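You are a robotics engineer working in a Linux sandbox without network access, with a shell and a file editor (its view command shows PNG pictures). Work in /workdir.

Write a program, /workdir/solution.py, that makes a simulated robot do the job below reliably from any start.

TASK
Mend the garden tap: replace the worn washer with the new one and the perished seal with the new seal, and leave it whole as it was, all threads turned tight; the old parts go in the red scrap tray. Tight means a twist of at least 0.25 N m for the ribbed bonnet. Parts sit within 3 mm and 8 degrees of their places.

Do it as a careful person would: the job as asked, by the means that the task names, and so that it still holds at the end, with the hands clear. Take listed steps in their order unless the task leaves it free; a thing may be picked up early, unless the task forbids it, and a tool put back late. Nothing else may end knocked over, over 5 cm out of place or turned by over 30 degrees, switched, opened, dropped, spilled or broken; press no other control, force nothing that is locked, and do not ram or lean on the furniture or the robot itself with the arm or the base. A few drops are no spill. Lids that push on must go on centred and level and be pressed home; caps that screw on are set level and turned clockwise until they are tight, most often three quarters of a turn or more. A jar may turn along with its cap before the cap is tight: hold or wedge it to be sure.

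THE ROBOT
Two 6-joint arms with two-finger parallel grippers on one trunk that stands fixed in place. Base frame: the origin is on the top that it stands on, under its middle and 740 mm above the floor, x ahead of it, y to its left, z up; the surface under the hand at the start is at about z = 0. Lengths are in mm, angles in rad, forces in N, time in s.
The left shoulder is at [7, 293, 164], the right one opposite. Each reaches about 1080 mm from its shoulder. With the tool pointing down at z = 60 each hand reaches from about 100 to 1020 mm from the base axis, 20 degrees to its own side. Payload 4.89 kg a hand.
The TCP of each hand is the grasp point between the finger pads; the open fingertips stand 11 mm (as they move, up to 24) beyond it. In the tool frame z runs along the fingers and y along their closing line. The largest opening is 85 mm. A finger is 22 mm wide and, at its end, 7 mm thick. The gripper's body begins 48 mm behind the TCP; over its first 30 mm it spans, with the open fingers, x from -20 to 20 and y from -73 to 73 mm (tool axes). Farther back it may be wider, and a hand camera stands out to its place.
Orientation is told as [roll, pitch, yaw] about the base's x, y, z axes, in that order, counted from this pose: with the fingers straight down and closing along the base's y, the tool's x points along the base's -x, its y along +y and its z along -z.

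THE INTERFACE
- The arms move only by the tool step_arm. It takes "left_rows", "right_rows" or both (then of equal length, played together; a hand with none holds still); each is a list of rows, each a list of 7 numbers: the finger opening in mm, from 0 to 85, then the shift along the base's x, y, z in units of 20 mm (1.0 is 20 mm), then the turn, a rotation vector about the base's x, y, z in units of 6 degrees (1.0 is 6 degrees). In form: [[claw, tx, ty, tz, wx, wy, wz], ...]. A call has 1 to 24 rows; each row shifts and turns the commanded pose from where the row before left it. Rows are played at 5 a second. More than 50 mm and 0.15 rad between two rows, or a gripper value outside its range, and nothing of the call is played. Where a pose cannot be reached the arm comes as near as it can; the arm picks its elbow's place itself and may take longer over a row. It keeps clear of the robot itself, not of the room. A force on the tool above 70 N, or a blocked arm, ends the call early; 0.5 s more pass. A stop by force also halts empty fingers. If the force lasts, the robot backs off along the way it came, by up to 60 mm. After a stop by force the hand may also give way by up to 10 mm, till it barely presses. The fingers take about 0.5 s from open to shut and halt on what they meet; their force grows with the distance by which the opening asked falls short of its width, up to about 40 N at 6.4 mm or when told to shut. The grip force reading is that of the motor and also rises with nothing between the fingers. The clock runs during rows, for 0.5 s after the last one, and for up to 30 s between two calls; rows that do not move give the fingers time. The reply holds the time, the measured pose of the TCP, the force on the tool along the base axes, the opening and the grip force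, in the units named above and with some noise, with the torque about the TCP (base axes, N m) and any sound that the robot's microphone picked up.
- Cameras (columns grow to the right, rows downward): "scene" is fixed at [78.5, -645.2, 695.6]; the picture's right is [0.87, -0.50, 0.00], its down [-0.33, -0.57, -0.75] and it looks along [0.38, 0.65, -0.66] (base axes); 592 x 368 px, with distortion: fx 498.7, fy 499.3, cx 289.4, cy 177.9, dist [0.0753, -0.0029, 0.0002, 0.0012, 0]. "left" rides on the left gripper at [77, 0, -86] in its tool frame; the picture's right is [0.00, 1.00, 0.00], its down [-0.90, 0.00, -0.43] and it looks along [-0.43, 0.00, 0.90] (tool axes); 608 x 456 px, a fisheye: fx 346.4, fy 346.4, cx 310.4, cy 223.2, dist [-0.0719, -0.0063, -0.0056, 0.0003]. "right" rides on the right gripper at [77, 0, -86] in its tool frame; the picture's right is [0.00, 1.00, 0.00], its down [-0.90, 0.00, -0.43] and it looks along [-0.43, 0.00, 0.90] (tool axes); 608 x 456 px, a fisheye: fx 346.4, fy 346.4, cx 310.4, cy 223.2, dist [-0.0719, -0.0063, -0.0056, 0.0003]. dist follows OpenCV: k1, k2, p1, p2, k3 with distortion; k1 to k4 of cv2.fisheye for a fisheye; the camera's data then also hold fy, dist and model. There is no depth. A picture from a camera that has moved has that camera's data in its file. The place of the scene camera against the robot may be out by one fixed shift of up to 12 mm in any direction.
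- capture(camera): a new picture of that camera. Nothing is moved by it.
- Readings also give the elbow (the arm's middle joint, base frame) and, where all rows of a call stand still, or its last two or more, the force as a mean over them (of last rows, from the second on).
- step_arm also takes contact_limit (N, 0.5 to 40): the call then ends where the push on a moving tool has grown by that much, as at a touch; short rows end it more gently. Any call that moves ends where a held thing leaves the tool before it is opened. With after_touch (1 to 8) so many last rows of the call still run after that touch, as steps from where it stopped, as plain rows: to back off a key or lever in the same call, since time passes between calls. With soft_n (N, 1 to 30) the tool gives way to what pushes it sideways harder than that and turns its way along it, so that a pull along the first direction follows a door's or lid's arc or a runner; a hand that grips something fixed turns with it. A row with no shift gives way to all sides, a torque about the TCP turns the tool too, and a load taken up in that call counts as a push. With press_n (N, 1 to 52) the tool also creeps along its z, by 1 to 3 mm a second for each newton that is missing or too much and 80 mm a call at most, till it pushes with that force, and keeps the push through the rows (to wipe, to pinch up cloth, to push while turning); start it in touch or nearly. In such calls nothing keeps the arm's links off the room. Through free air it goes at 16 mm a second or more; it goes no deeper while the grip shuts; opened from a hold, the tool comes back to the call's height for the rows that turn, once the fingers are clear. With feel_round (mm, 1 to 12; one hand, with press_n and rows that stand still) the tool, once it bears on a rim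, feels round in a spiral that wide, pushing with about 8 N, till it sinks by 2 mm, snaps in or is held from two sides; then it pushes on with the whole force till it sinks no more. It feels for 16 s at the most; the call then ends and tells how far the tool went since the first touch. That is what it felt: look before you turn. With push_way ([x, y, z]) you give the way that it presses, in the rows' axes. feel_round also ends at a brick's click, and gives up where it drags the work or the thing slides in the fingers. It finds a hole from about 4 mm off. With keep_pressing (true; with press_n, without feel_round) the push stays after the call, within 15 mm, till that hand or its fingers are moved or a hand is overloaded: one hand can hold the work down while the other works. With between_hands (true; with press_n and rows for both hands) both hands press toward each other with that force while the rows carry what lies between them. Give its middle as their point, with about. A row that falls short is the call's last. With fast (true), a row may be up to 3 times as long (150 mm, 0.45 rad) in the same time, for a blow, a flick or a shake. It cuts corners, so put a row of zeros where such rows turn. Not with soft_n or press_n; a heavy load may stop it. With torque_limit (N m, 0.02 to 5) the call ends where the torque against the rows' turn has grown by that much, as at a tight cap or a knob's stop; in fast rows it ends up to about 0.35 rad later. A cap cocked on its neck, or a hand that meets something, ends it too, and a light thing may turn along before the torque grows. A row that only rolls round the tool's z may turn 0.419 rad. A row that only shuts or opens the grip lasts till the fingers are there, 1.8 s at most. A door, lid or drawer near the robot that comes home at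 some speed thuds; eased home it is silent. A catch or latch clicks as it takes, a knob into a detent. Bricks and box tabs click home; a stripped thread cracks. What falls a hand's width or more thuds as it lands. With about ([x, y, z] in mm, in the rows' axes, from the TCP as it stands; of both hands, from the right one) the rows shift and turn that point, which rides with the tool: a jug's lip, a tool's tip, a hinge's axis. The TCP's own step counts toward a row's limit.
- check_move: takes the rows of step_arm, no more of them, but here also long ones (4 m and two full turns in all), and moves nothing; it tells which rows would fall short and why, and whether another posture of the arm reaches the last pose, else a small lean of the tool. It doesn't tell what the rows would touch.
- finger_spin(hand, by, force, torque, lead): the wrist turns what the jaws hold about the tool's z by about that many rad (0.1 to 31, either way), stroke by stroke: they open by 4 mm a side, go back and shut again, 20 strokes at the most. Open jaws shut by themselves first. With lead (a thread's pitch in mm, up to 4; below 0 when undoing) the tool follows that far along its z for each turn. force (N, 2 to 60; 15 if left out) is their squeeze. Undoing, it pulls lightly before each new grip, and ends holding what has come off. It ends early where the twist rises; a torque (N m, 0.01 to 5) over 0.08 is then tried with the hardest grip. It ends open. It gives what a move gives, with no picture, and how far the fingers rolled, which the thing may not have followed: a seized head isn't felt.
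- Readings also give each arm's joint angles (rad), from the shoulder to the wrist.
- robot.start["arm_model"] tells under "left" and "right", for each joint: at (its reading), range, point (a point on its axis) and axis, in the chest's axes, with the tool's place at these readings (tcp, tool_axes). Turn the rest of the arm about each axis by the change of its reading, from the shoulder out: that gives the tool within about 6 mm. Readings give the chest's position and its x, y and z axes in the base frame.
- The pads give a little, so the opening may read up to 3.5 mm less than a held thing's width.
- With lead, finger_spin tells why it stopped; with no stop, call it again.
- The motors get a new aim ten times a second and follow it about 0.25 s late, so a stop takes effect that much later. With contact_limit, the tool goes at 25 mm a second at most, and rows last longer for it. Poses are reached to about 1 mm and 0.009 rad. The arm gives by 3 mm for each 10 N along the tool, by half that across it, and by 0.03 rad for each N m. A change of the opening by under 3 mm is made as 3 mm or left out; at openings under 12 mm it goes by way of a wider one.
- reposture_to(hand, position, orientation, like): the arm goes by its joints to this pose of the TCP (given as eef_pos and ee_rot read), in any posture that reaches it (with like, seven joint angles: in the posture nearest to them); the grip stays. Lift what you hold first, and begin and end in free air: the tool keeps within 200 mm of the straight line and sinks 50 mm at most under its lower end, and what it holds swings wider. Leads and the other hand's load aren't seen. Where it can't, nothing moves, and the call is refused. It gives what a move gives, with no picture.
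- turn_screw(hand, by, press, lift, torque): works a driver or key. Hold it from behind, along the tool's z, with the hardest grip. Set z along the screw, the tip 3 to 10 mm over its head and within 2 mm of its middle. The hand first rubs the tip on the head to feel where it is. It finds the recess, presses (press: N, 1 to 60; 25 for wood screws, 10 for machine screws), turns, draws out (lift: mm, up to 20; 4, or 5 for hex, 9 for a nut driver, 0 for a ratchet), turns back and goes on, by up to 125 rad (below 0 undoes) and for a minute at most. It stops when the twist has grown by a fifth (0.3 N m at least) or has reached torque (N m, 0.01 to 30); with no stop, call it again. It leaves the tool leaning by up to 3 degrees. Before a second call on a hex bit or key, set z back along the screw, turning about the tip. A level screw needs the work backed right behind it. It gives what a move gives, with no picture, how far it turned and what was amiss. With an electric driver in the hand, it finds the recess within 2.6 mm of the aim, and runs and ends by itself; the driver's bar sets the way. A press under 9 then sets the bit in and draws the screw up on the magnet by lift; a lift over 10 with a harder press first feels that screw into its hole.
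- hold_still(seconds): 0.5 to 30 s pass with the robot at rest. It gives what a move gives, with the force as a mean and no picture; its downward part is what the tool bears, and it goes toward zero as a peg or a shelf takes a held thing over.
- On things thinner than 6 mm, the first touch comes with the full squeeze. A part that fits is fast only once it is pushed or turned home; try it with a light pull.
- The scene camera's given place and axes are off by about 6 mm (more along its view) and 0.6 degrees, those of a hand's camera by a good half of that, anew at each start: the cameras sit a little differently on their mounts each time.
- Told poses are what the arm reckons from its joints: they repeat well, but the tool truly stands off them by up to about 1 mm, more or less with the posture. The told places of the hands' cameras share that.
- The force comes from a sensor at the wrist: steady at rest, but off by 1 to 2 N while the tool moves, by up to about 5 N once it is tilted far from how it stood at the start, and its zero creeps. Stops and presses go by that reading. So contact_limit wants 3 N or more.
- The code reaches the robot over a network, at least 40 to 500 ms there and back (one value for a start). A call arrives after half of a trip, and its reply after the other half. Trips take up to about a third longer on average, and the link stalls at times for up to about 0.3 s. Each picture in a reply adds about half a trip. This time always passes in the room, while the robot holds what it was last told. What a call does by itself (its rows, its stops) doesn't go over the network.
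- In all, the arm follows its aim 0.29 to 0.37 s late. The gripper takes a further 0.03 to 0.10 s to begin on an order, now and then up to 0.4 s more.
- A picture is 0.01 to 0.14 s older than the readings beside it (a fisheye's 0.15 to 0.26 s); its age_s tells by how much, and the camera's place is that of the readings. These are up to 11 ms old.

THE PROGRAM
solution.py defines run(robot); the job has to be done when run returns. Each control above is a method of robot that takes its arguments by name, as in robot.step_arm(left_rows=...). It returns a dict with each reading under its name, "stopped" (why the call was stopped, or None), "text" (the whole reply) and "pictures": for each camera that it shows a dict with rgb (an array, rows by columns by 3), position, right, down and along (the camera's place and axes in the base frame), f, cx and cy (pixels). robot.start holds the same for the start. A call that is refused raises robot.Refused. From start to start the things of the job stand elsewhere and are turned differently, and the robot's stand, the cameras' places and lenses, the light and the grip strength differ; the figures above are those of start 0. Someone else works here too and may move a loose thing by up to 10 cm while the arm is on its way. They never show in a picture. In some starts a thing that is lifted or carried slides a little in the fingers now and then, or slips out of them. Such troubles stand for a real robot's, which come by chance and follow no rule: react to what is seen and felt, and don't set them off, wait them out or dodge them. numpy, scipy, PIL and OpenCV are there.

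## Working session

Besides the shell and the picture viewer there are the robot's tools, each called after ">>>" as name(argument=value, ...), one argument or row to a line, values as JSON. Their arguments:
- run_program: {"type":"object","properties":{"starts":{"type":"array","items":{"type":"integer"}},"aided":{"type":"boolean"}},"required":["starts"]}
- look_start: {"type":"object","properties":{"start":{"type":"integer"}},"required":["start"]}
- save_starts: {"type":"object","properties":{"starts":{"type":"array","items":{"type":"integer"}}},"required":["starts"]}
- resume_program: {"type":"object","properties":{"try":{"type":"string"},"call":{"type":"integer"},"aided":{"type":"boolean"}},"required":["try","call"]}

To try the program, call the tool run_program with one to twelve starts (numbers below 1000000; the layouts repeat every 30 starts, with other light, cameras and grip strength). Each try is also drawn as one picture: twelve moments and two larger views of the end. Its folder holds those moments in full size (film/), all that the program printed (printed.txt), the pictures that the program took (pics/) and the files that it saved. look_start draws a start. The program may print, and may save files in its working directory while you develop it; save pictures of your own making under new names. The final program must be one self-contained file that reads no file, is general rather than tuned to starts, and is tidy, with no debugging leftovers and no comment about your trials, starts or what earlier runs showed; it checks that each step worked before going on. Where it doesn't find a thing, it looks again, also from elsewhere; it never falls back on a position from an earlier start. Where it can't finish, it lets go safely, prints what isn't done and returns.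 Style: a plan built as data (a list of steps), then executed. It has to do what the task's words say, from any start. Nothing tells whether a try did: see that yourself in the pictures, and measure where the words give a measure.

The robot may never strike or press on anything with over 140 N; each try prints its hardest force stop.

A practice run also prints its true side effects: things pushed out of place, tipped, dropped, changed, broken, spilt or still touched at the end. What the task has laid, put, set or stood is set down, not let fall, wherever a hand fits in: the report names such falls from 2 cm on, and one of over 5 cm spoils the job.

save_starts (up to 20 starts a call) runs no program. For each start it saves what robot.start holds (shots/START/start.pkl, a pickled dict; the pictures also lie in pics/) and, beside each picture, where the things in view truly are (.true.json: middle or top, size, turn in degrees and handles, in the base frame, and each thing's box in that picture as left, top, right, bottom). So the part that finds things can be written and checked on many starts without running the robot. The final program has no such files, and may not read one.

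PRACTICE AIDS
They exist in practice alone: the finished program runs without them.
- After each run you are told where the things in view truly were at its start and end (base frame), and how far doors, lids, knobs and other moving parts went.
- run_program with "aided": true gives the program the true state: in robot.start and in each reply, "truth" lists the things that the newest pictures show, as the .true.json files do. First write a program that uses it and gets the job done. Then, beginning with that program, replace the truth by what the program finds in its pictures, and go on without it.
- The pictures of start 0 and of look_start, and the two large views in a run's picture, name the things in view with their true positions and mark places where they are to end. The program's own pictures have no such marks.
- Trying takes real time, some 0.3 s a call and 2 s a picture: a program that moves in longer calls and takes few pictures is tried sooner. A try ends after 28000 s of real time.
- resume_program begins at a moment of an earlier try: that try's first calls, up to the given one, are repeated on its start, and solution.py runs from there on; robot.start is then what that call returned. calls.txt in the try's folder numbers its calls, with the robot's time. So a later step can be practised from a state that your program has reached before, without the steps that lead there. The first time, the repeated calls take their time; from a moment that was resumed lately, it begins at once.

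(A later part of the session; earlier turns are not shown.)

```bash
cd /workdir; cat src/c_parts.py; sed -n 1,330p src/d_bench.py
```

```text
# -------------------------------------------------------------------------------------- parts

TRAY_RIM, TRAY_FLOOR = 22.0, 4.0
BOBBIN_PLATE, BOBBIN_SEAT, BOBBIN_TOP = 8.0, 21.0, 22.0
BOARD_ENDS, BOARD_HALF_WIDTH, BOARD_TOP = (-76.0, 132.0), 40.0, 10.0
SEAL_SEAT, NECK_RIM = 90.0, 102.0
LEAD = 2.0 / (2 * np.pi)
FLAT = np.pi / 6
NECK = Lathe("brass", [(14, NECK_RIM - 4), (14, NECK_RIM), (4.5, NECK_RIM), (4.5, NECK_RIM + 20)])
BODY = Lathe("brass", [(19, 48), (19, 88), (14, 88), (14, NECK_RIM)])
WHEEL = Lathe("blue", [(8, 0), (20.3, 7.5), (20.3, 20), (17.5, 22.5)], (0.0, np.pi / 2, np.pi))
BONNET = Lathe("brass", [(17, 0), (18.3, 3), (18.3, 14), (17.5, 16), (13, 24), (13, 37)], (0.0, np.pi / 2, 1.87, np.pi))
SPINDLE = Lathe("brass", [(9.5, 0), (10, 1), (10, 8), (6.5, 8), (6.5, 43), (6, 43), (6, 60.5)], (0.0, 1.66))
WASHER = [(9.5, 3), (9.5, 7), (4, 7), (4, 33)], (0.0, 1.78)


@dataclass(eq=False)
class Part:
    """A loose part of the tap: how it is held, and where it is."""

    name: str
    shape: object
    grip: float          # the TCP's height over its foot when it is held upright
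    waist: float         # where along its axis it is gripped when it has toppled
    width: float         # the jaws' opening on it
    opening: float       # the jaws' opening round it
    seat: float          # its foot's height in the whole tap
    loose: float         # its foot's height when it merely lies in the tap
    place: str = "tap"   # or "hand", "bench", "tray", "lost"
    twist: float = 0.0   # how far it has been turned since it sat in the tap

    def __post_init__(self):
        self.foot, self.axis = self.seat * UP, UP

    @property
    def toppled(self):
        return isinstance(self.shape, Lathe) and tilt_of(self.axis) > 0.3


def tap_parts():
    parts = [Part("handwheel", WHEEL, 22.7, 18, 40.5, 60, 140.5, 142.0),
             Part("bonnet", BONNET, 24.6, 16, 38.0, 56, 92.4, 99.9),
             Part("spindle", SPINDLE, 55.5, 32, 12.5, 32, 94.5, 94.5),
             Part("worn washer", Lathe("green", *WASHER), 44.5, 24, 7.9, 24, 88.0, 88.0),
             Part("new washer", Lathe("brass", *WASHER), 44.5, 24, 7.9, 24, 88.0, 88.0, "bench"),
             Part("old seal", Ring("dull"), 26.0, 0, 6.2, 18, SEAL_SEAT, 98.0),
             Part("new seal", Ring("red"), 26.0, 0, 6.2, 18, SEAL_SEAT, 98.0, "bench")]
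    return {part.name: part for part in parts}


# -------------------------------------------------------------------------------------- bench

CELL = 4.0
GRID = np.stack(np.meshgrid(np.arange(0, 680, CELL), np.arange(-560, 480, CELL), [0.0], indexing="ij"), axis=-1)[:, :, 0]
VANTAGES = [((330, -190), 0.0), ((190, -170), 0.0), ((200, 130), 0.0), ((330, 110), 0.0)]
MORE_VANTAGES = [((300, -60), 3.0), ((320, -330), 0.0), ((260, -160), -1.6), ((280, 60), 1.6), ((450, -40), 0.0)]
OVERHEAD, LEAFLET_TOP = 330.0, 275.0
LEAN_CAMERA_UP, LEAN_CAMERA_DOWN = 1.0, 0.7


def sample(chart, points):
    cells = (np.asarray(points)[..., :2] - GRID[0, 0, :2]) / CELL
    return ndimage.map_coordinates(chart, np.moveaxis(np.atleast_2d(cells), -1, 0), order=1, mode="nearest")


def hand_balls(goal, opening):
    """Spheres (x, y, z, radius) that hold the hand and its camera in a pose."""
    half = opening / 2
    finger = [(0, half + 4, 10 - fingertip(opening), 10), (0, half + 7, 5, 13), (0, half + 18, 30, 15), (0, half / 2 + 36, 60, 19)]
    body = [(0, 0, 75, 35), (0, 0, 125, 45), (-45, 0, 105, 25), (-77, 0, 98, 28)]
    balls = np.array(finger + [(x, -y, z, radius) for x, y, z, radius in finger] + body, float)
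    return np.column_stack([goal[:3] + turn_of(goal).apply(balls[:, :3]), balls[:, 3]])


def arm_balls(goal, base):
    """Spheres that hold the wrist's links and the forearm when the hand is in a pose."""
    axis = leaning(goal[4:]).apply(UP)
    wrist = goal[:3] + 224 * axis
    hinge = unit(bearing(wrist - base) + np.arccos(min(133 / apart(wrist, base), 1.0)))
    link = np.cross(hinge, axis)
    joint = wrist - 100 * link / np.linalg.norm(link)
    end = joint - 133 * hinge
    span = at(base, 164.0) - end
    bend = np.arccos(np.clip((span @ span + 392 ** 2 - 425 ** 2) / (2 * 392 * np.linalg.norm(span)), -1, 1))
    forearm = Rotation.from_rotvec(hinge * bend).apply(span / np.linalg.norm(span))
    centres = [wrist - 50 * axis, wrist, joint, (joint + end) / 2, end, end + 80 * forearm, end + 160 * forearm]
    return np.column_stack([centres, [50, 62, 62, 55, 62, 48, 48]])


class Bench:
    """What is known of the bench, and how the hand gets about and looks at things."""

    def __init__(self, robot):
        self.robot = robot
        self.hand = Hand(robot, "right")
        self.base = at(robot.start["arm_model"]["right"]["point"][0], 0.0)
        self.parts = tap_parts()
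        self.mount = np.zeros(6)
        self.tap = self.heading = self.home = self.across = self.tray = self.tray_way = self.bobbin = None
        self.free = self.room = None
        self.held = self.held_foot = self.held_axis = None
        self.balked = []

    # -- what stands where

    def on_tap(self, part):
        """Whether the part is in the tap, or was dropped over it and has not been seen since."""
        return part.place == "tap" or part.place == "lost" and part.foot[2] > 60

    def lose(self, part, point):
        """Notes that a part went astray near a point; if that is by the tap, it may have fallen into it."""
        part.place, part.axis = "lost", UP
        part.foot = at(self.tap, part.loose) if apart(point, self.tap) < 48 else at(point, 0.0)

    def tap_top(self):
        return max(NECK_RIM + 6, *[part.foot[2] + part.shape.height for part in self.parts.values() if self.on_tap(part)], 0.0)

    def cruise(self):
        """The height at which fingers and load pass over the tap."""
        return self.tap_top() + 22.0 + max(26.0, self.held.grip + 4 if self.held else 0.0)

    def floor_at(self, point):
        """The height of what a thing rests on at this point."""
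        def within(middle, way, reach):
            return np.all(np.abs(np.array([unit(way), unit(way + np.pi / 2)]) @ (point - middle)) < reach)

        if apart(point, self.bobbin) < 12:
            return BOBBIN_TOP
        if within(self.tray, self.tray_way, (63, 43)):
            return TRAY_FLOOR
        board = self.tap + np.mean(BOARD_ENDS) * unit(self.heading)
        return BOARD_TOP if within(board, self.heading, (np.ptp(BOARD_ENDS) / 2, BOARD_HALF_WIDTH)) else 0.0

    def on_bobbin(self, part):
        """Whether a part is on the bobbin, or rests so high that the bobbin must have been moved there."""
        floor = self.floor_at(part.foot)
        return floor == BOBBIN_TOP or part.foot[2] - part.shape.rise(tilt_of(part.axis)) > floor + 12

    def woods(self):
        if self.bobbin is None:
            return []
        return [block(self.tap, self.heading, BOARD_ENDS, BOARD_HALF_WIDTH, (0, BOARD_TOP)),
                at(self.bobbin, BOBBIN_PLATE / 2) + 45 * ROUND]

    def clutter(self, but):
        """Pieces that hold the tap and all parts but one."""
        pieces = [*BODY.pieces(self.tap, UP, None), block(self.tap, self.heading, (-68, 0), 9, (34, 80)),
                  block(self.tap, self.heading, (0, 110), 13, (56, 84))]
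        for part in self.parts.values():
            if part is not but and part.place not in ("lost", "hand"):
                pieces += list(part.shape.pieces(part.foot, part.axis, at(part.foot, OVERHEAD)))
        return pieces

    def obstacles(self, but):
        """Spheres that hold the tap, the edges of board and tray, the bobbin block and all parts but one."""
        balls = [(*at(self.tap, z), 22) for z in np.arange(20, self.tap_top() - 15, 12)]
        balls += [(*at(self.tap + d * unit(self.heading), z), 18) for d in range(-55, 111, 15) for z in (30, 68)]
        along, across = unit(self.tray_way), unit(self.tray_way + np.pi / 2)
        rim = [(a, b) for a in np.linspace(-64, 64, 14) for b in (-44, 44)] + [(a, b) for a in (-64, 64) for b in range(-40, 41, 10)]
        balls += [(*at(self.tray + a * along + b * across, TRAY_RIM - 5), 5) for a, b in rim]
        if but.foot[2] < 60 and self.floor_at(but.foot) != BOARD_TOP:
            sides = [side * (BOARD_HALF_WIDTH - 5) * unit(self.heading + np.pi / 2) for side in (1, -1)]
            balls += [(*at(self.tap + d * unit(self.heading) + side, 5), 5) for d in np.arange(*BOARD_ENDS, 10) + 4 for side in sides]
        if apart(but.foot, self.bobbin) > 20:
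            balls.append((*at(self.bobbin, -12), 40))
        for part in self.parts.values():
            if part is not but and part.place in ("bench", "tray") and isinstance(part.shape, Lathe):
                balls += [(*(part.foot + part.axis * up), part.shape.radius) for up in np.arange(5, part.shape.height, 15)]
        return np.array(balls, float)

    def chart(self, views):
        """Maps how far each point of the bench is from anything (free) and from anything tall (room)."""
        bare = np.any([view.shows("bare", GRID) for view in views], axis=0)
        self.free = CELL * ndimage.distance_transform_edt(bare)
        along = (GRID - self.tap) @ unit(self.heading)
        board = (np.abs(along - 32) < 115) & (np.abs((GRID - self.tap) @ unit(self.heading + np.pi / 2)) < 55)
        islands, _ = ndimage.label(ndimage.binary_opening(~bare & ~board, iterations=2, border_value=1))
        coast = np.unique([*islands[0], *islands[-1], *islands[:, 0], *islands[:, -1]])
        tall = np.isin(islands, coast[coast > 0])
        self.room = CELL * (ndimage.distance_transform_edt(~tall) - ndimage.distance_transform_edt(tall))

    # -- reach and clearance

    def mid_yaw(self, point):
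        """The yaw in the middle of the wrist's range over this point."""
        return bearing(point - self.base) - np.arcsin(min(127.0 / apart(point, self.base), 0.9))

    def yaws(self, point, first=0.0, every=np.pi / 12):
        """The yaws that the wrist has over a point, out of those that are so far apart."""
        yaws = first + every * np.arange(-40, 41)
        return yaws[np.abs(yaws - self.mid_yaw(point)) < 2.85]

    def lean_at(self, point):
        """Close to the arm's base the wrist has to lean outwards."""
        return tipped(unit(bearing(point - self.base)), np.clip((248.0 - apart(point, self.base)) / 242.0, 0.0, 0.6))

    def gaps(self, balls, part):
        """How far each sphere is from the tall things and from everything but one part."""
        obstacles = self.obstacles(part)
        low = (np.linalg.norm(balls[..., None, :3] - obstacles[:, :3], axis=-1) - obstacles[:, 3]).min(axis=-1)
        tall = np.maximum(sample(self.room, balls) + 0.25 * balls[..., 2], balls[..., 2] - LEAFLET_TOP)
        return np.minimum(low, tall) - balls[..., 3]

    def crowding(self, goals, part):
        """For each pose of the hand at work on a part, how close the hand and the arm come to other things."""
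        hand = self.gaps(np.array([hand_balls(goal, self.hand.opening) for goal in goals]), part)
        balls = np.array([arm_balls(goal, self.base) for goal in goals])
        arm = np.minimum(np.where(balls[..., 0] > 280, self.gaps(balls, part), np.inf), balls[..., 2] - balls[..., 3])
        tight = np.maximum(16.0 - hand, 0.0) ** 2 + 20 * np.maximum(2.0 - hand, 0.0) ** 2
        return tight.sum(axis=1) + 40 * np.sum(np.maximum(15.0 - arm, 0.0) ** 2, axis=1)

    def balks(self, goal):
        """How often a grip has failed with the fingers placed much as in this pose."""
        return sum(apart(goal, other) < 25 and np.diag((turn_of(goal).inv() * turn_of(other)).as_matrix())[1:] ** 2 @ [1, 1] > 1.8
                   for other in self.balked)

    def choose(self, options, part):
        """Of options, each a penalty and one pose or more, the first pose of the best that is in reach."""
        crowding = iter(self.crowding([goal for _, *goals in options for goal in goals], part))
        costs = [penalty + 2500 * self.balks(goals[0]) + sum(next(crowding) for _ in goals) for penalty, *goals in options]
        for _, *goals in (options[index] for index in np.argsort(costs)[:40]):
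            if all(self.hand.reaches(*self.route(goal), shifted(goal, -6 * UP)) for goal in goals):
                return goals[0]
        if part is not self.held:
            part.place, self.balked = "lost", [goals[0], goals[0]]
        raise Trouble(f"no pose for the {part.name} is in reach")

    def route(self, goal):
        """Waypoints: up, across and down, and over the top of anything tall on the way."""
        start = self.hand.aim
        if apart(goal, start) < 15 and np.abs(goal[3:] - start[3:]).max() < 0.3:
            return [goal]
        height = self.cruise()
        if self.room is not None:
            room = sample(self.room, np.linspace(start, goal, 30))
            height = OVERHEAD if room.min() < min(30.0, room[0] - 5, room[-1] - 5) else height
        return [at_height(end, height) for end in (start, goal) if end[2] < height - 1] + [goal]

    # -- moving

    def go(self, goal, rest=1):
        poses = [self.hand.aim]
        for corner in self.route(goal):
            only_rolls = np.abs(np.delete(corner - poses[-1], 3) * [1, 1, 1, 100, 100]).max() < 0.8
            poses += line(poses[-1], corner, swing=0.39 if only_rolls else 0.14)
        arrived = self.hand.play(poses[1:] + [goal] * rest, free=True)
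        self.check_hold()
        if not arrived and (self.hand.stopped or np.linalg.norm(self.hand.point - goal[:3]) > 3):
            raise Trouble("the arm did not get there")

    def align(self, goal):
        """Goes to a pose and takes out what is left of the arm's own error."""
        self.go(goal)
        for _ in range(2):
            if apart(self.hand.point, goal) > 0.45:
                self.hand.aim[:2] = self.hand.point[:2]
                self.hand.move(goal, rest=1)

    def descend(self, goal, limit=3.0, slow=12.0):
        """Comes down to a pose, slowly at the end; tells whether it met something on the way."""
        way = goal[:3] - self.hand.aim[:3]
        near = shifted(goal, -way * min(1.0, slow / max(np.linalg.norm(way), 1e-6)))
        self.hand.play(line(self.hand.aim, near, step=5.0) + line(near, goal, step=1.5), contact_limit=limit)
        self.check_hold()
        return bool(self.hand.stopped)

    def rise(self):
        if self.hand.aim[2] < self.cruise():
            self.go(at_height(self.hand.aim, self.cruise()), rest=0)

    def check_hold(self):
        """Notices when the held part has slipped; if the jaws have caught it anew, it is set down."""
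        part, hand = self.held, self.hand
        least = part.width - part.shape.give - 1 if part else 0.0
        if part and (hand.width < least or "left the tool" in hand.text):
            foot = self.in_hand()[0]
            hand.grip(0.0)
            if hand.width < least:
                self.held = None
                self.lose(part, foot)
                if hand.width > 2.5:
                    self.descend(at_height(hand.aim, 20.0))
                hand.grip(part.opening)
                raise Trouble(f"the {part.name} slipped out of the fingers")

    def in_hand(self):
        """Where the held part's foot is, and its axis."""
        foot, axis = self.hand.turn.apply([self.held_foot, self.held_axis])
        return self.hand.point + foot, axis

    # -- looking

    def look(self):
        return View(self.hand.picture(), self.mount, self.hand.fingers(), self.woods())

    def views_from(self, vantages):
        """Goes to one high place after another and yields what is seen there."""
        for point, yaw in vantages:
            self.rise()
            self.hand.opening = self.hand.opening if self.held else 85.0
            goal = pose(at(point, OVERHEAD), yaw)
            if self.hand.reaches(*self.route(goal)):
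                self.go(goal)
                yield self.look()

    def views_round(self, spot, part):
        """Close views of a spot from up to three sides."""
        self.rise()
        self.hand.opening = self.hand.opening if self.held else 70.0
        lean, views = self.lean_at(spot), []
        height = self.cruise() if self.held or apart(spot, self.tap) < 150 else 135.0
        goals = np.array([pose(at(spot, 0.0) + height * lean / lean[2], yaw, lean) for yaw in self.yaws(spot, every=np.pi / 3)])
        crowding = self.crowding(goals, part)
        goals = goals[crowding < crowding.min() + 150]
        for goal in goals[::len(goals) // 5 + 1][:3][::1 if self.hand.aim[3] < np.median(goals[:, 3]) else -1]:
            if self.hand.reaches(*self.route(goal)):
                self.go(goal)
                views.append(self.look())
        return views

    def on_bench(self, view, spot):
        """Whether something that shows at a spot is on the bench, and not on the leaflet or the robot."""
        if spot[0] < self.tap[0]:
            return sample(self.room, spot)[0] > 0 or np.mean(view.shows("bare", spot + 45 * ROUND)) > 0.6
        sight = np.linspace(spot, view.origin, 30)
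        return sample(self.room, sight[(sight[:, 2] < LEAFLET_TOP) & (sight[:, 0] >= self.tap[0])]).min() > 0

    def strays(self, view, part):
        """The spots where a view shows something unaccounted for, of the part's colour and about its size."""
        size, spots = np.hypot(2 * part.shape.radius, 0.7 * part.shape.height), []
        for outline in view.blobs(part.shape.colour, self.clutter(part)):
            middle, radius = cv2.minEnclosingCircle(np.float32(view.on_level(outline, 12.0)[:, :2]))
            if 0.5 * size < 2 * radius < 1.7 * size and apart(middle, view.origin) < 450 and self.on_bench(view, at(middle, 0.0)):
                spots.append(at(middle, 0.0))
        return spots

    def recognise(self, views, part, spot):
        """The fit of a part that rests near a spot, or None."""
        shape, hidden = part.shape, self.clutter(part)
        near = [min(self.strays(view, part), key=lambda stray: apart(stray, spot), default=None) for view in views]
        near = [stray for stray in near if stray is not None and apart(stray, spot) < 45]
        if not views or not near and isinstance(shape, Lathe):
            return None
        spot = np.median(near or [spot], axis=0)
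        fit = max((Fit(views, shape, foot, axis, LEVEL, (UP,), hidden, blurs=(4.0,))
                   for foot, axis in shape.guesses(views, spot, self.floor_at(spot))), key=lambda fit: fit.overlap)
        if isinstance(shape, Ring) or fit.overlap < 0.7:
            fit = Fit(views, shape, fit.foot, fit.axis, (*LEVEL, UP), (*LEVEL, UP), hidden, blurs=(5.0, 3.0, 1.5))
        else:
            fit = Fit(views, shape, fit.foot, fit.axis, LEVEL, (UP,), hidden, blurs=(2.0, 1.2))
        plain = fit.merit > 0.72 and fit.overlap > 0.55
        partial = fit.alone > 0.92 and fit.seen > 0.5 and fit.overlap > 0.3
        return fit if (plain or partial) and -4 < fit.middle[2] < 45 else None

    def study(self, part, spot):
        """Looks at a spot from several sides; if the part is there, notes how it lies and gives the views."""
        views, shape = self.views_round(spot, part), part.shape
        fit = self.recognise(views, part, spot)
        if fit is None:
            return []
        part.foot, part.axis = fit.foot, fit.axis
        if shape is WHEEL and abs(fit.axis[2]) > 0.9:
            top = fit.middle + shape.height / 2 * UP
            part.axis = -UP if np.mean([view.shows_bore(top) for view in views]) > 0.4 else UP
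            part.foot = fit.middle - shape.height / 2 * part.axis
        part.place = "tray" if self.floor_at(fit.middle) == TRAY_FLOOR else "bench"
        return views

    def search(self, part):
        """Finds a part that may have been dropped or moved: where it last was, then from further off."""
        part.place, tried = "lost", [part.foot]
        views = self.study(part, part.foot)
        near = part.foot + max(0.0, 290 - apart(part.foot, self.base)) * unit(bearing(part.foot - self.base))
        for view in () if views else self.views_from([(near, 0.0)] + VANTAGES + MORE_VANTAGES):
            for spot in sorted(self.strays(view, part), key=lambda spot: apart(spot, tried[0]))[:3]:
                if all(apart(spot, other) > 25 for other in tried):
                    tried.append(spot)
                    views = self.study(part, spot)
```

```bash
cd /workdir; sed -n 330,600p src/d_bench.py
```

```text
                    views = self.study(part, spot)
                    if views:
                        return views
        if not views:
            self.lose(part, self.tap)
            raise Trouble(f"the {part.name} is not to be seen")
        return views

    def sight(self, part):
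        """Whether the part shows upright about where it should; notes exactly where."""
        fit = Fit([self.look()], part.shape, part.foot, blurs=(5.0, 2.5, 1.2))
        if fit.score > 0.8 and fit.alone > 0.7 and fit.seen > 0.5 and apart(fit.foot, part.foot) < 12:
            part.foot = fit.foot
        else:
            part.place = "lost"
        return part.place != "lost"


# ----------------------------------------------------------------------------------- handling

class Handling(Bench):
    """Picking parts up, however they lie, and setting them down."""

    def grasp(self, part):
        """Shuts the jaws on a part; tells whether it is in them."""
        hand = self.hand
        hand.grip(0.0)
        if abs(hand.width - part.width) > part.shape.give:
            hand.grip(part.opening)
            self.balked.append(hand.aim)
            return False
        self.balked.clear()
        self.held, part.place = part, "hand"
        self.held_foot, self.held_axis = hand.turn.inv().apply([part.foot - hand.point, part.axis])
        if isinstance(part.shape, Lathe):
            self.held_foot[1] = self.held_axis[1] = 0.0
            self.held_axis /= np.linalg.norm(self.held_axis)
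        part.twist -= hand.pose[3]
        return True

    def carrying(self, foot, yaw, axis=UP):
        """The hand's pose that puts the held part there."""
        level = Rotation.from_rotvec(UP * yaw)
        turn = Rotation.align_vectors([axis], [level.apply(self.held_axis)])[0] * level
        return pose_from(foot - turn.apply(self.held_foot), turn, yaw)

    def release(self, place, opening=None):
        """Lets go of the held part and lifts the fingers clear of it."""
        part, (foot, axis) = self.held, self.in_hand()
        tilt = min(part.shape.rests, key=lambda rest: abs(rest - tilt_of(axis)))
        part.foot = at(self.tap, part.seat) if place == "tap" else at(foot, self.floor_at(foot) + part.shape.rise(tilt))
        part.axis, part.place, part.twist = tipped(unit(bearing(axis)), tilt), place, part.twist + self.hand.pose[3]
        self.held = None
        if place == "lost":
            self.lose(part, foot)
        self.hand.grip(opening or part.opening)
        self.hand.lift(max(part.foot[2] + part.shape.height + 32 - self.hand.aim[2], 20.0), step=10.0)

    def grasp_in_tap(self, part, yaw):
        goal = pose(part.foot + part.grip * UP, yaw)
        self.rise()
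        self.hand.opening = part.opening
        self.align(at_height(goal, self.tap_top() + 32))
        return not self.descend(goal, limit=5.0, slow=2.0) and self.grasp(part)

    def draw_out(self):
        """Pulls the held part slowly up, clear of the tap."""
        part = self.held
        self.hand.lift(self.tap_top() + 6 - self.in_hand()[0][2], step=4.0)
        self.check_hold()
        if self.hand.force[2] < -8:
            self.release("tap")
            raise Trouble(f"the {part.name} does not come off")

    def pick_up(self, part):
        """Grips a part that stands upright; tells whether it is in hand."""
        def astride(yaw):
            return pose(part.foot + (part.grip - 20) * UP + 20 * lean, yaw, lean)

        lean, self.hand.opening = self.lean_at(part.foot), part.opening
        goal = self.choose([(5 * abs(wrap(yaw - part.twist - self.heading, np.pi)) + 2 * abs(yaw)
                             + 4000 * (lean @ unit(yaw + np.pi / 2)) ** 2, astride(yaw)) for yaw in self.yaws(part.foot)], part)
        self.go(at_height(goal, part.foot[2] + max(part.shape.height + 62, 105)))
        if not self.sight(part):
            return False
        goal = astride(goal[3])
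        self.align(at_height(goal, part.foot[2] + part.shape.height + 36))
        part.place = "lost"
        if self.descend(goal, limit=4.0, slow=4.0):
            self.balked.append(goal)
            return False
        return self.grasp(part)

    def aslant(self, part, foot, axis, way, lean, yaw):
        """The pose for gripping a toppled part by its waist, with the hand leaning towards a direction."""
        waist, hand_axis = foot + part.waist * axis, tipped(unit(way), lean)
        lowest = foot[2] - part.shape.rise(tilt_of(axis)) + 11 * np.sin(lean) + 1.0
        tip = at(waist - 10 * np.sin(lean) * unit(way), max(lowest, waist[2] - 5))
        return pose(tip + fingertip(part.width) * hand_axis, yaw, hand_axis)

    def turn_up(self, part):
        """Grips a toppled part aslant, so that leaning the hand back stands it up; or carries it to where that can be done."""
        leans = [(0, LEAN_CAMERA_UP, 0.0), (20, LEAN_CAMERA_DOWN, np.pi), (1500, 0.0, 0.0), (1500, 0.0, np.pi)]
        leans += [(1800, lean, flip) for lean in (-0.35, 0.35) for flip in (0.0, np.pi)]
        ways = [bearing(part.axis)] if tilt_of(part.axis) < 2.7 else np.arange(12) * FLAT
        self.rise()
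        self.hand.opening = part.opening
        goal = self.choose([(penalty, self.aslant(part, part.foot, part.axis, way, lean, yaw)) for way in ways
                            for penalty, lean, flip in leans for yaw in self.yaws(part.foot, way + flip, 2 * np.pi)], part)
        self.align(at_height(goal, self.cruise()))
        if self.descend(goal):
            self.hand.lift(1.5)
        if self.grasp(part):
            self.hand.lift(20.0, step=5.0)
            self.check_hold()
            self.put_aside()
        part.place = "lost"

    def winkle_out(self, part):
        """Takes a part in a tight corner any way that the fingers fit round it, and lays it on a bare spot."""
        hand, middle, options = self.hand, part.foot + part.axis * part.shape.height / 2, []
        opening, supple = max(2 * part.shape.radius, part.shape.height) + 12, isinstance(part.shape, Ring)
        self.rise()
        hand.opening = opening
        for yaw in self.yaws(middle, bearing(part.axis)):
            oblique = (tilt_of(part.axis) > 0.3) * abs(np.sin((1 if supple else 2) * (yaw - bearing(part.axis))))
            for lean in np.linspace(-LEAN_CAMERA_DOWN, LEAN_CAMERA_DOWN, 5):
                axis, tip = tipped(unit(yaw), lean), at(middle, self.floor_at(middle) + 1 + 11 * abs(np.sin(lean)))
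                penalty = 700 * np.linalg.norm(axis - self.lean_at(middle)) + 1500 * oblique + 3 * abs(yaw)
                options.append((penalty, pose(tip + fingertip(30.0) * axis, yaw, axis)))
        goal = self.choose(options, part)
        back, part.place = 40 * leaning(goal[4:]).apply(UP), "lost"
        self.balked.append(goal)
        self.align(at_height(shifted(goal, back), self.cruise()))
        if self.descend(shifted(goal, back)) or self.descend(goal):
            hand.lift(1.5)
        hand.grip(31.0 if supple else 0.0)
        if hand.width < 3 or hand.touches(shifted(hand.aim, back), step=5.0, limit=10.0):
            return hand.grip(opening)
        self.held = load = replace(part, width=hand.width, opening=opening)
        self.held_foot, self.held_axis = -fingertip(hand.width) * UP, UP
        self.put_aside()
        return self.lose(part, load.foot)

    def locate(self, part):
        """Finds a part; if it cannot be gripped as it lies, first moves a part that is in the way, or else itself."""
        views = self.search(part)
        propped = isinstance(part.shape, Ring) and tilt_of(part.axis) > 0.55
        stuck = sum(apart(goal, part.foot) < 70 for goal in self.balked) > 1 and (part.toppled or not self.on_bobbin(part))
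        if part.place == "tray" or not (propped or stuck):
            return views
        beside = [other for other in self.parts.values() if other is not part and apart(other.foot, part.foot) < 55
                  and other.place == "bench" and isinstance(other.shape, Lathe) and not other.toppled]
        if beside and self.pick_up(beside[0]):
            self.put_aside()
        else:
            self.winkle_out(part)
        return self.search(part)

    def fetch(self, part):
        """Takes a part in hand, upright, from wherever it is."""
        for _ in range(8):
            if self.on_tap(part) and self.grasp_in_tap(part, self.across):
                return self.draw_out()
            if part.place in ("tap", "lost") or part.toppled:
                self.locate(part)
            if part.toppled:
                self.turn_up(part)
            elif self.pick_up(part):
                return None
        raise Trouble(f"the {part.name} could not be picked up")

    def take_by_wall(self, seal, flats=0.0):
        """Feels for what a seal lies on, with one finger inside it, and shuts on its wall where that stands highest."""
        lean, self.hand.opening = self.lean_at(seal.foot), seal.opening
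        options = [(3 * abs(yaw) + 3000 * seal.axis @ unit(way) + 1000 * (lean @ unit(way)) ** 2,
                    pose(seal.foot + 14 * unit(way) + fingertip(seal.opening) * lean, yaw, lean))
                   for way in flats + FLAT * (np.arange(12) + 0.5) for yaw in self.yaws(seal.foot, way + np.pi / 2, np.pi)]
        goal = self.choose(options, seal)
        self.align(at_height(goal, self.cruise()) if self.crowding([goal], seal)[0] > 300 else shifted(goal, 20 * UP))
        seal.place = "lost"
        if self.descend(shifted(goal, -12 * UP), slow=20.0):
            self.hand.lift(0.5)
        if self.grasp(seal):
            self.held_foot[1] = np.sign(self.held_foot[1]) * (seal.shape.middle - seal.shape.cord)
            self.hand.lift(25.0, step=5.0)
            self.check_hold()
        return self.held is seal

    def free_spots(self, count):
        """Bare places near the tap with room for the hand all round, the best first."""
        def lack(have, want):
            return 10 * np.maximum(want - have, 0.0)

        def away(point):
            return np.linalg.norm(GRID - at(point, 0.0), axis=2)

        cost = away(self.tap) + lack(self.free, 52) + lack(self.room, 80) + lack(away(self.base), 290) + lack(GRID[..., 0], 120)
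        taken = [part.foot for part in self.parts.values() if part.place == "bench"]
        for point, distance in [(foot, 85) for foot in taken] + [(self.bobbin, 110), (self.tray, 125), (self.tap, 105)]:
            cost += lack(away(point), distance)
        for _ in range(count):
            spot = GRID[np.unravel_index(np.argmin(cost), cost.shape)].copy()
            cost += lack(away(spot), 80)
            yield spot

    def over(self, spot):
        """Carries the held part over a spot; gives the pose that sets it down there."""
        goal = self.choose([(5 * abs(yaw), self.carrying(spot, yaw, self.lean_at(spot))) for yaw in self.yaws(spot)], self.held)
        self.go(at_height(goal, self.cruise()))
        return goal

    def set_down(self, goal, place):
        self.go(shifted(goal, 22 * UP), rest=0)
        if not self.descend(shifted(goal, -9 * UP)):
            raise Trouble(f"the {self.held.name} met nothing to stand on")
        if isinstance(self.held.shape, Ring):
            self.hand.lift(1.5)
        self.release(place)

    def ways_down(self, spot):
        """Options for setting the held part down: upright, or lying so that it can be gripped aslant next."""
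        part, flip = self.held, np.pi * (self.held_axis[0] < 0)
        back, next_lean = (LEAN_CAMERA_UP, LEAN_CAMERA_DOWN) if flip else (LEAN_CAMERA_DOWN, LEAN_CAMERA_UP)
        least = tilt_of(self.held_axis) - back
        for tilt in [max(rest, least) for rest in part.shape.rests if least - 0.2 < rest < 2.0]:
            for yaw in self.yaws(spot, every=FLAT):
                foot, axis = at(spot, part.shape.rise(tilt)), tipped(unit(yaw + flip), tilt)
                down = self.carrying(foot, yaw, axis)
                again = [self.aslant(part, foot, axis, yaw + flip, next_lean, yaw)] if tilt > 0.3 else []
                inwards = sum(leaning(goal[4:]).apply(UP) @ -unit(bearing(spot - self.base)) for goal in [down] + again)
                yield 3000 * tilt + 5 * abs(yaw) + 150 * inwards + apart(spot, self.tap), down, *again

    def put_aside(self):
        """Sets the held part down on a bare spot of the bench."""
        part, spots = self.held, list(self.free_spots(8))
        for _ in range(4):
            options = [(penalty + 15 * rank, *goals) for rank, spot in enumerate(spots) for penalty, *goals in self.ways_down(spot)]
            goal = self.choose(options, part)
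            self.go(at_height(goal, self.cruise()))
            view, (foot, axis) = self.look(), self.in_hand()
            spot = spots.pop(np.argmin([apart(spot, foot) for spot in spots]))
            things = np.any([view.mask(colour) for colour in ("warm", "red", "blue", "green")], axis=0)
            things &= ~grow(view.covered(part.shape.pieces(foot, axis, view.origin)), 12)
            if np.mean([view.read(things, spot + radius * ROUND) for radius in range(4, 40, 6)]) < 0.03:
                return self.set_down(goal, "bench")
        raise Trouble("no bare spot was found")

    def put_in_tray(self, offset):
        """Carries the held part over the tray, looks where that is now, sets the part down and sees that it stays."""
        part = self.held
        for _ in range(3):
            goal = self.over(self.tray + offset * unit(self.tray_way))
            views = chain([self.look()], self.views_from([(self.tray, 0.0)] + VANTAGES + MORE_VANTAGES))
            found = next(filter(None, map(tray_in, views)), None)
            if found is None:
                break
            moved = apart(found[0], self.tray)
            self.tray, self.tray_way = found[0], self.tray_way + wrap(found[1] - self.tray_way, np.pi)
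            if moved < 5:
                self.set_down(goal, "tray")
                self.go(pose(at(part.foot, 120.0), self.hand.aim[3]))
                if not self.sight(part):
                    self.search(part)
                return
        raise Trouble("the scrap tray is not to be seen")
```

```bash
cd /workdir; cat src/e_repair.py
```

```text
# ------------------------------------------------------------------------------------- repair

class Repair(Handling):
    """The steps of the job. Each looks at how things stand first, so it can be run again."""

    def stow_left_arm(self):
        left = Hand(self.robot, "left")
        left.move(at_height(left.aim, max(left.aim[2], 480.0)))
        left.move(pose((500, 300, 600), 0.0))
        left.move(pose((530, 290, 780), 0.0, tipped(-AHEAD, 1.4)))
        if left.point[2] < 600:
            raise Trouble("the left arm is still in the way")

    def survey(self):
        """Finds the tap, learns how the camera sits by looking at it from all sides, and finds the rest."""
        wheel, washer, seal = (self.parts[name] for name in ("handwheel", "new washer", "new seal"))
        views, foot = [], None
        for view in self.views_from(VANTAGES + MORE_VANTAGES):
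            views.append(view)
            if len(views) >= len(VANTAGES):
                foot = agreed([fit for seen in views for fit in candidates(seen, WHEEL, wheel.seat)], 16)
                if foot is not None:
                    break
        if foot is None:
            raise Trouble("the tap is not to be seen")
        for height, yaw in [(300, 0.0), (205, 0.0), (205, -1.57), (205, 1.57), (205, 3.14), (300, 3.14)]:
            self.go(pose(at(foot, height), yaw))
            views.append(self.look())
        for blurs in [(7.0, 3.0, 1.2), (1.2,)]:
            fits = [Fit([view], WHEEL, foot, blurs=blurs) for view in views]
            fits = [fit for fit in fits if fit.merit > 0.85 and fit.seen > 0.85]
            if len(fits) < 5:
                raise Trouble("the handwheel does not show clearly")
            self.mount, self.tap = calibrate(fits, self.mount)
            foot = at(self.tap, wheel.seat)
            for view in views:
                view.remount(self.mount)
        for part in filter(self.on_tap, self.parts.values()):
            part.foot = at(self.tap, part.seat)
        self.heading = board_heading(views, at(self.tap, BOARD_TOP), BOARD_ENDS, BOARD_HALF_WIDTH)
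        self.home = wrap(self.heading - np.pi / 2, np.pi)
        self.across = self.home - np.pi / 2
        self.chart(views)
        more = self.views_from(MORE_VANTAGES)
        while views[-1] is not None:
            trays = list(filter(None, map(tray_in, views)))
            feet = [agreed([fit for view in views for fit in candidates(view, shape, z) if sample(self.room, fit.foot)[0] > 0], 6)
                    for shape, z in [(washer.shape, 0.0), (seal.shape, BOBBIN_SEAT)]]
            if trays and all(foot is not None for foot in feet):
                (self.tray, self.tray_way), (washer.foot, seal.foot), self.bobbin = trays[-1], feet, feet[1]
                return
            views.append(next(more, None))
        raise Trouble("the tray, the new washer or the new seal is not to be seen")

    # -- stripping the tap

    def take_off(self, name):
        """Pulls a part straight up off the tap and stands it on the bench."""
        part = self.parts[name]
        if self.on_tap(part):
            self.fetch(part)
            self.put_aside()
        elif part.place == "lost":
            self.search(part)

    def stroke(self):
        """The two ends of the longest turn that the wrist can make on the bonnet."""
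        bonnet = self.parts["bonnet"]
        middle, point = self.mid_yaw(self.tap), at(self.tap, bonnet.seat + bonnet.grip)
        for low, high in [(-2.65, 2.55), (0.0, 2.55), (-2.65, -1.3), (1.0, 2.55)]:
            ends = [pose(point, middle + angle) for angle in np.linspace(low, high, 12)]
            if self.hand.reaches(*self.route(ends[0]), *ends[1:]):
                return middle + low, middle + high
        raise Trouble("the wrist has no room to turn the bonnet")

    def unscrew_bonnet(self):
        """Turns the bonnet stroke by stroke, with a light pull, until it comes up freely."""
        bonnet, hand = self.parts["bonnet"], self.hand
        if bonnet.place != "tap":
            return self.take_off("bonnet")
        low, high = self.stroke()
        if not self.grasp_in_tap(bonnet, low):
            raise Trouble("the bonnet could not be gripped")
        start = hand.aim[2]
        for turned in np.arange(high - low, 50.0, high - low):
            idle = hand.force[2]
            hand.lift(1.5)
            hand.roll(high - low, LEAD * (high - low), rest=2)
            if turned > 15 and hand.force[2] > idle - 3.5:
                hand.lift(4.0, rest=2)
                if hand.force[2] > idle - 6.0:
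                    break
            hand.grip(bonnet.opening - 6, rows=1)
            hand.move(pose(at(self.tap, start + LEAD * min(turned, 30.0)), hand.aim[3]))
            hand.roll(low - hand.aim[3])
            hand.grip(0.0, rows=1)
        self.draw_out()
        return self.put_aside()

    def scrap_worn_washer(self):
        washer = self.parts["worn washer"]
        if washer.place == "lost" and not self.on_tap(washer):
            self.search(washer)
        if washer.place != "tray":
            self.fetch(washer)
            self.put_in_tray(30.0)
        if washer.place != "tray":
            raise Trouble("the worn washer is not in the tray")

    # -- seals: they can only be held by their wall, so one side must first stand proud of the post they are on

    def on_neck(self, seal):
        """Looks at the tap from two sides; tells whether the seal is round the neck, and notes how."""
        views = []
        self.rise()
        self.hand.opening = 46.0
        for yaw in sorted([self.home, self.across], key=lambda yaw: abs(yaw - self.hand.aim[3])):
            self.go(pose(at(self.tap, 165.0), yaw))
            views.append(self.look())
        guesses = [(seal.foot, seal.axis), (at(self.tap, SEAL_SEAT), UP), (at(self.tap, NECK_RIM + 2), UP)]
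        guesses += [(at(self.tap, 97.0), tipped(unit(angle), 0.4)) for angle in np.arange(4) * np.pi / 2]
        fits = []
        for foot, axis in guesses:
            fits.append(Fit(views, seal.shape, foot, axis, (*LEVEL, UP), LEVEL, NECK.pieces(self.tap, UP, None), (5.0, 2.5, 1.5)))
            if fits[-1].merit > 0.95:
                break
        fit = max(fits, key=lambda fit: fit.merit)
        if fit.merit > 0.7 and apart(fit.foot, self.tap) < 9:
            seal.foot, seal.axis, seal.place = fit.foot, fit.axis, "tap"
        else:
            seal.foot, seal.axis, seal.place = at(self.tap, seal.loose), UP, "lost"
        return seal.place == "tap"

    def yaw_along(self, axis):
        """The yaw nearest to `across` whose fingers close at right angles to the way an axis leans."""
        yaw = self.across + wrap(bearing(axis) - self.across, np.pi) * (tilt_of(axis) > 0.1)
        return yaw + np.pi * (yaw < self.mid_yaw(self.tap) - 2.7)

    def level_seal(self, seal):
        """Takes a slanting seal from outside, levels it round the neck and lets it down on its seat."""
        hand, yaw = self.hand, self.yaw_along(seal.axis)
        self.go(pose(seal.foot + 55 * seal.axis, yaw, seal.axis))
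        self.align(pose(seal.foot + 16 * seal.axis, yaw, seal.axis))
        hand.grip(33.0, rows=3)
        poses = []
        for share in np.linspace(0, 1, 7):
            axis = leaning(lean_of(seal.axis) * (1 - share)).apply(UP)
            centre = at(self.tap + (seal.foot - self.tap) * (1 - share) ** 2, seal.foot[2] + 1 + 2 * share)
            poses.append(pose(centre + 16 * axis, yaw, axis))
        hand.play(poses + poses[-1:])
        hand.touches(at_height(hand.aim, 109.5), limit=5.0)
        hand.grip(44.0)
        hand.lift(40.0, step=15.0)

    def press_seal(self, yaw):
        """Presses a seal on to its seat with the fingertips; gives the TCP's height there."""
        self.hand.opening = 31.0
        self.align(pose(at(self.tap, 130.0), yaw))
        self.descend(at_height(self.hand.aim, 110.0), limit=8.0, slow=20.0)
        return self.hand.point[2]

    def raise_old_seal(self):
        """Lifts the seal from outside with the fingertips and leaves it aslant on the neck's rim."""
        seal, hand, over = self.parts["old seal"], self.hand, pose(at(self.tap, 0.0), self.across)
        level = np.clip(self.press_seal(self.across) - 114.9, -1.0, 1.0)
        hand.opening = 46.0
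        hand.move(at_height(over, 120.0), rest=1)
        self.align(at_height(over, 109.8 + level))
        hand.grip(33.0, rows=3)
        centre, low, hang = at(self.tap, 100.5 + level), unit(self.heading), 19.8
        hand.move(at_height(hand.aim, centre[2] + hang), step=3.0)
        drift = at(hand.aim[:3] - self.tap, 0.0)
        slants = [(share, tipped(low, 0.44 * share)) for share in np.linspace(0, 1, 7)[1:]]
        hand.play([pose(centre + drift + OFF_NECK * share ** 2 * low + hang * axis, self.across, axis) for share, axis in slants])
        hand.lift(-1.5, rest=1)
        hand.grip(44.0)
        hand.lift(30.0)
        seal.foot, seal.axis, seal.place = at(self.tap + 2.5 * low, seal.loose), tipped(low, 0.5), "lost"

    def pinch_old_seal(self):
        """Leans the hand, feels for the rim with a corner of a fingertip and nips the seal's raised side over it."""
        seal, hand, low, side = self.parts["old seal"], self.hand, unit(self.heading), unit(self.home)
        axis, edge = tipped(side, 0.44), tipped(side, 0.44 + np.pi / 2)
        goal = pose(at(self.tap - NIP * low + 2.2 * side, NECK_RIM) - 11 * edge + fingertip(44.0) * axis, self.home, axis)
        self.align(shifted(goal, 14 * UP))
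        if not self.descend(shifted(goal, -5 * UP), slow=10.0):
            return
        hand.move(shifted(hand.aim, (fingertip(5.0) - fingertip(44.0)) * axis + 0.4 * UP), rest=1)
        if self.grasp(seal):
            self.held_foot, self.held_axis = hand.turn.inv().apply([at(self.tap + 3 * low, NECK_RIM) - hand.point, UP])
            hand.move(shifted(hand.aim, 6 * UP + low), step=3.0)
            hand.move(shifted(hand.aim, 20 * UP + low), step=7.0)
            self.check_hold()

    def scrap_old_seal(self):
        seal = self.parts["old seal"]
        for _ in range(8):
            if seal.place == "lost" and not (self.on_tap(seal) and self.on_neck(seal)):
                self.locate(seal)
            if seal.place == "tray":
                return
            if seal.place == "bench":
                self.take_by_wall(seal)
            else:
                if seal.foot[2] > SEAL_SEAT + 4.5:
                    self.level_seal(seal)
                self.raise_old_seal()
                self.pinch_old_seal()
            if self.held:
                self.put_in_tray(-24.0)
        raise Trouble("the old seal is not in the tray")

    def find_new_seal(self):
        """Notes how the new seal lies; gives the direction of the bobbin's plate if it is still on that, or None."""
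        seal = self.parts["new seal"]
        views = self.locate(seal)
        if not self.on_bobbin(seal):
            return None
        self.bobbin = at(seal.foot, BOBBIN_SEAT)
        return board_heading(views, at(seal.foot, BOBBIN_PLATE), (-30, 30), 30)

    def raise_new_seal(self):
        """Leaves the new seal aslant on its bobbin; the worn washer stands in it meanwhile, so it cannot fly off."""
        seal, washer, hand = self.parts["new seal"], self.parts["worn washer"], self.hand
        if washer.place != "bench" or apart(washer.foot, self.bobbin) > 6:
            self.fetch(washer)
        flats = self.find_new_seal()
        if flats is None:
            return self.recover()
        if self.held:
            self.set_down(self.over(at(self.bobbin, BOBBIN_TOP)), "bench")
        lean, hand.opening = self.lean_at(self.bobbin), 46.0
        goal = self.choose([(5 * abs(yaw) + 4000 * (lean @ unit(yaw + np.pi / 2)) ** 2, pose(self.bobbin + 17 * lean, yaw, lean))
                            for yaw in self.yaws(self.bobbin, flats, FLAT)], seal)
        highs = [unit(goal[3] + turn + skew) for turn in (0, np.pi) for skew in (-FLAT / 2, FLAT / 2)]
        wall = self.choose([(3 * abs(yaw) - 5000 * lean @ high, pose(self.bobbin + 11 * high + 25 * lean, yaw, lean))
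                            for high in highs for yaw in self.yaws(self.bobbin, bearing(high) + np.pi / 2, np.pi)], seal)
        high = unit(bearing(wall[:3] - 25 * lean - self.bobbin))
        self.align(shifted(goal, 45 * UP))
        if self.descend(goal, limit=4.0, slow=2.0):
            raise Trouble("the fingers do not get down beside the new seal")
        hand.grip(33.0, rows=3)
        hand.lift(4.5, step=2.0)
        hand.move(shifted(hand.aim, -4 * high), step=2.0, rest=1)
        hand.grip(44.0)
        return hand.lift(45.0, step=15.0)

    def take_new_seal(self):
        seal = self.parts["new seal"]
        for _ in range(6):
            flats = self.find_new_seal()
            if flats is not None and tilt_of(seal.axis) < 0.07:
                self.raise_new_seal()
                self.scrap_worn_washer()
            elif self.take_by_wall(seal, flats or 0.0):
                return
        raise Trouble("the new seal could not be picked up")

    def hooking(self, yaw, height):
        """The pose that holds a seal over the neck, its far side low, and the direction of that side."""
        far = unit(yaw + np.pi / 2) * np.sign(self.held_foot[1])
        return self.carrying(at(self.tap + 2.5 * far, height), yaw, tipped(far, 0.35)), far

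    def gauge_held_seal(self):
        """Notes how the seal sits in the fingers, turning until nothing red lies behind it."""
        best, hand = 0.75, self.hand
        for yaw in (self.home, self.across, self.home + np.pi / 2):
            self.go(self.hooking(yaw, 130.0)[0])
            fit = Fit([self.look()], self.held.shape, *self.in_hand(), hand.turn.as_matrix().T[:2], LEVEL, blurs=(6.0, 3.0, 1.5))
            if fit.merit > best:
                best, (self.held_foot, self.held_axis) = fit.merit, hand.turn.inv().apply([fit.foot - hand.point, fit.axis])
            if best > 0.9:
                break

    def hang_new_seal(self):
        """Hooks the seal's far side over the neck and lets go of it."""
        seal, hand = self.parts["new seal"], self.hand
        if self.on_tap(seal) and self.on_neck(seal):
            return
        self.take_new_seal()
        self.gauge_held_seal()
        goal, far = self.hooking(self.home, 112.0)
        self.align(goal)
        self.descend(shifted(goal, -16 * UP), slow=16.0)
        hand.move(shifted(hand.aim, -far), rest=1)
        self.release("tap", opening=13.0)
        seal.foot, seal.axis = at(self.tap + far, seal.loose), tipped(far, 0.45)
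        if not self.on_neck(seal):
            raise Trouble("the new seal is not on the neck")

    def seat_new_seal(self):
        """Lays the seal flat; the new washer's stem keeps it from flying off meanwhile."""
        seal = self.parts["new seal"]
        for _ in range(8):
            if not self.on_neck(seal):
                self.take_off("new washer")
                self.hang_new_seal()
                self.drop_in("new washer")
            elif seal.foot[2] > SEAL_SEAT + 4.5:
                self.level_seal(seal)
            elif seal.foot[2] > SEAL_SEAT + 1.6 or tilt_of(seal.axis) > 0.08:
                self.press_seal(self.home + wrap(bearing(seal.axis) + np.pi / 2 - self.home, np.pi))
            else:
                return self.drop_in("new washer")
        raise Trouble("the new seal does not lie flat on its seat")

    # -- closing the tap

    def offer(self, yaw, rest, slack):
        """Lowers the held part into the tap until it rests with its foot at about this height."""
        entry = max(self.tap_top() + 6, rest + 20)
        for shift in [np.zeros(3)] + [1.3 * unit(angle) for angle in yaw + np.array([0, 2, 1, 3]) * np.pi / 2]:
            self.align(self.carrying(at(self.tap + shift, entry), yaw))
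            met = self.descend(self.carrying(at(self.tap + shift, rest - 7), yaw), limit=4.0)
            height = self.in_hand()[0][2]
            if met and height < rest + slack:
                return
            entry = height + 5
        trouble = Trouble(f"the {self.held.name} does not go into its place")
        if height < self.tap_top() - 8:
            self.release("lost")
        raise trouble

    def as_it_was(self):
        """The yaw that turns the held part as it sat in the tap."""
        middle = self.mid_yaw(self.tap)
        return np.clip(middle + wrap(-self.held.twist - middle), middle - 2.9, middle + 2.9)

    def drop_in(self, name):
        part = self.parts[name]
        if part.place != "tap":
            self.fetch(part)
            self.offer(self.home if name == "new washer" else self.as_it_was(), part.seat, 2.5)
            self.release("tap")

    def screw_on_bonnet(self):
        """Runs the bonnet down its thread stroke by stroke, then tightens it in small steps."""
        bonnet, hand = self.parts["bonnet"], self.hand
        low, high = self.stroke()
        seated = bonnet.seat + bonnet.grip
        if bonnet.place != "tap":
            self.fetch(bonnet)
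            self.offer(high, bonnet.loose, 3.0)
            hand.lift(-1.0)
        elif not self.grasp_in_tap(bonnet, high):
            raise Trouble("the bonnet could not be gripped")
        for _ in range(int(45 / (high - low)) + 1):
            swing = 0.39 if hand.aim[2] > seated + 1.8 else 0.22
            if not hand.roll(low - hand.aim[3], LEAD * (low - hand.aim[3]), swing, rest=1, torque_limit=0.12):
                break
            hand.grip(bonnet.opening - 6, rows=1)
            hand.roll(high - low)
            hand.grip(0.0, rows=1)
        height = hand.point[2]
        hand.grip(bonnet.opening - 6, rows=1)
        hand.move(pose(at(self.tap, seated), hand.aim[3]))
        hand.roll(max(low + 1.5 - hand.aim[3], 0.01))
        hand.grip(0.0)
        twists = []
        while len(twists) < 25 and sum(twist > TIGHT for twist in twists) < 2:
            hand.roll(-0.05)
            twists.append(hand.torque[2])
        self.release("tap")
        if max(twists) < TIGHT or height > seated + 2.5:
            raise Trouble("the bonnet is not down and tight")

    def push_home(self, force, lowest):
        """Pushes down in small steps, up to a force or a height; tells whether something snapped in."""
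        hand = self.hand
        while "snap" not in hand.text and hand.force[2] < force and hand.aim[2] > lowest:
            hand.lift(-2.5, rest=1)
        snapped = "snap" in hand.text
        hand.move(at_height(hand.aim, hand.point[2]))
        return snapped

    def press_on_handwheel(self):
        """Pushes the handwheel on as it is held, and harder with the fingertips if that is not enough."""
        wheel = self.parts["handwheel"]
        if wheel.place != "tap":
            self.fetch(wheel)
            self.offer(self.as_it_was(), wheel.loose, 13.0)
            snapped = self.push_home(28.0, wheel.seat + wheel.grip - 14)
            self.release("tap")
            if snapped:
                return
        self.hand.opening = 10.0
        top = pose(at(self.tap, wheel.seat + WHEEL.height + fingertip(10.0)), self.across)
        self.align(shifted(top, 18 * UP))
        self.descend(shifted(top, -4 * UP), limit=5.0)
        if not self.push_home(52.0, top[2] - 24):
            raise Trouble("the handwheel did not snap on")

    def stand_clear(self):
        self.rise()
        self.hand.opening = 85.0
        self.go(pose(at(self.tap, 260.0), self.home))

    def recover(self):
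        """After a step went wrong: lifts the hand clear and stands anything held on the bench."""
        self.rise()
        if self.held:
            self.put_aside()

    def let_go(self):
        """The last resort: lowers anything still held until it touches, and opens the jaws there."""
        if self.held:
            self.descend(shifted(self.hand.aim, -(self.in_hand()[0][2] + 9) * UP))
            self.release("lost")
        self.rise()


# --------------------------------------------------------------------------------------- plan

OFF_NECK, NIP = 4.2, 11.8
TIGHT = 0.42
TRIES = 4
PLAN = [
    ("move the left arm out of the way", Repair.stow_left_arm),
    ("find the tap, the tray and the new parts", Repair.survey),
    ("pull off the handwheel", Repair.take_off, "handwheel"),
    ("unscrew the bonnet", Repair.unscrew_bonnet),
    ("lift out the spindle", Repair.take_off, "spindle"),
    ("take out the worn washer and ease the new seal up on its bobbin", Repair.raise_new_seal),
    ("put the worn washer in the scrap tray", Repair.scrap_worn_washer),
    ("put the perished seal in the scrap tray", Repair.scrap_old_seal),
    ("hang the new seal on the neck", Repair.hang_new_seal),
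    ("put in the new washer", Repair.drop_in, "new washer"),
    ("lay the new seal on its seat", Repair.seat_new_seal),
    ("put the spindle back", Repair.drop_in, "spindle"),
    ("screw the bonnet on tight", Repair.screw_on_bonnet),
    ("press the handwheel on", Repair.press_on_handwheel),
    ("take the hand clear", Repair.stand_clear),
]


def attempt(action, *arguments):
    """Runs an action; gives what went wrong, or None."""
    try:
        action(*arguments)
    except Exception as trouble:
        return str(trouble) or type(trouble).__name__
    return None


def run(robot):
    repair = Repair(robot)
    for index, (title, action, *arguments) in enumerate(PLAN):
        for _ in range(TRIES):
            trouble = attempt(action, repair, *arguments)
            if trouble is None:
                break
            print(f"{title}: {trouble}")
            if attempt(repair.recover):
                attempt(repair.let_go)
        else:
            print("Not done:", "; ".join(step[0] for step in PLAN[index:]))
            return
    print("The tap is mended.")
```

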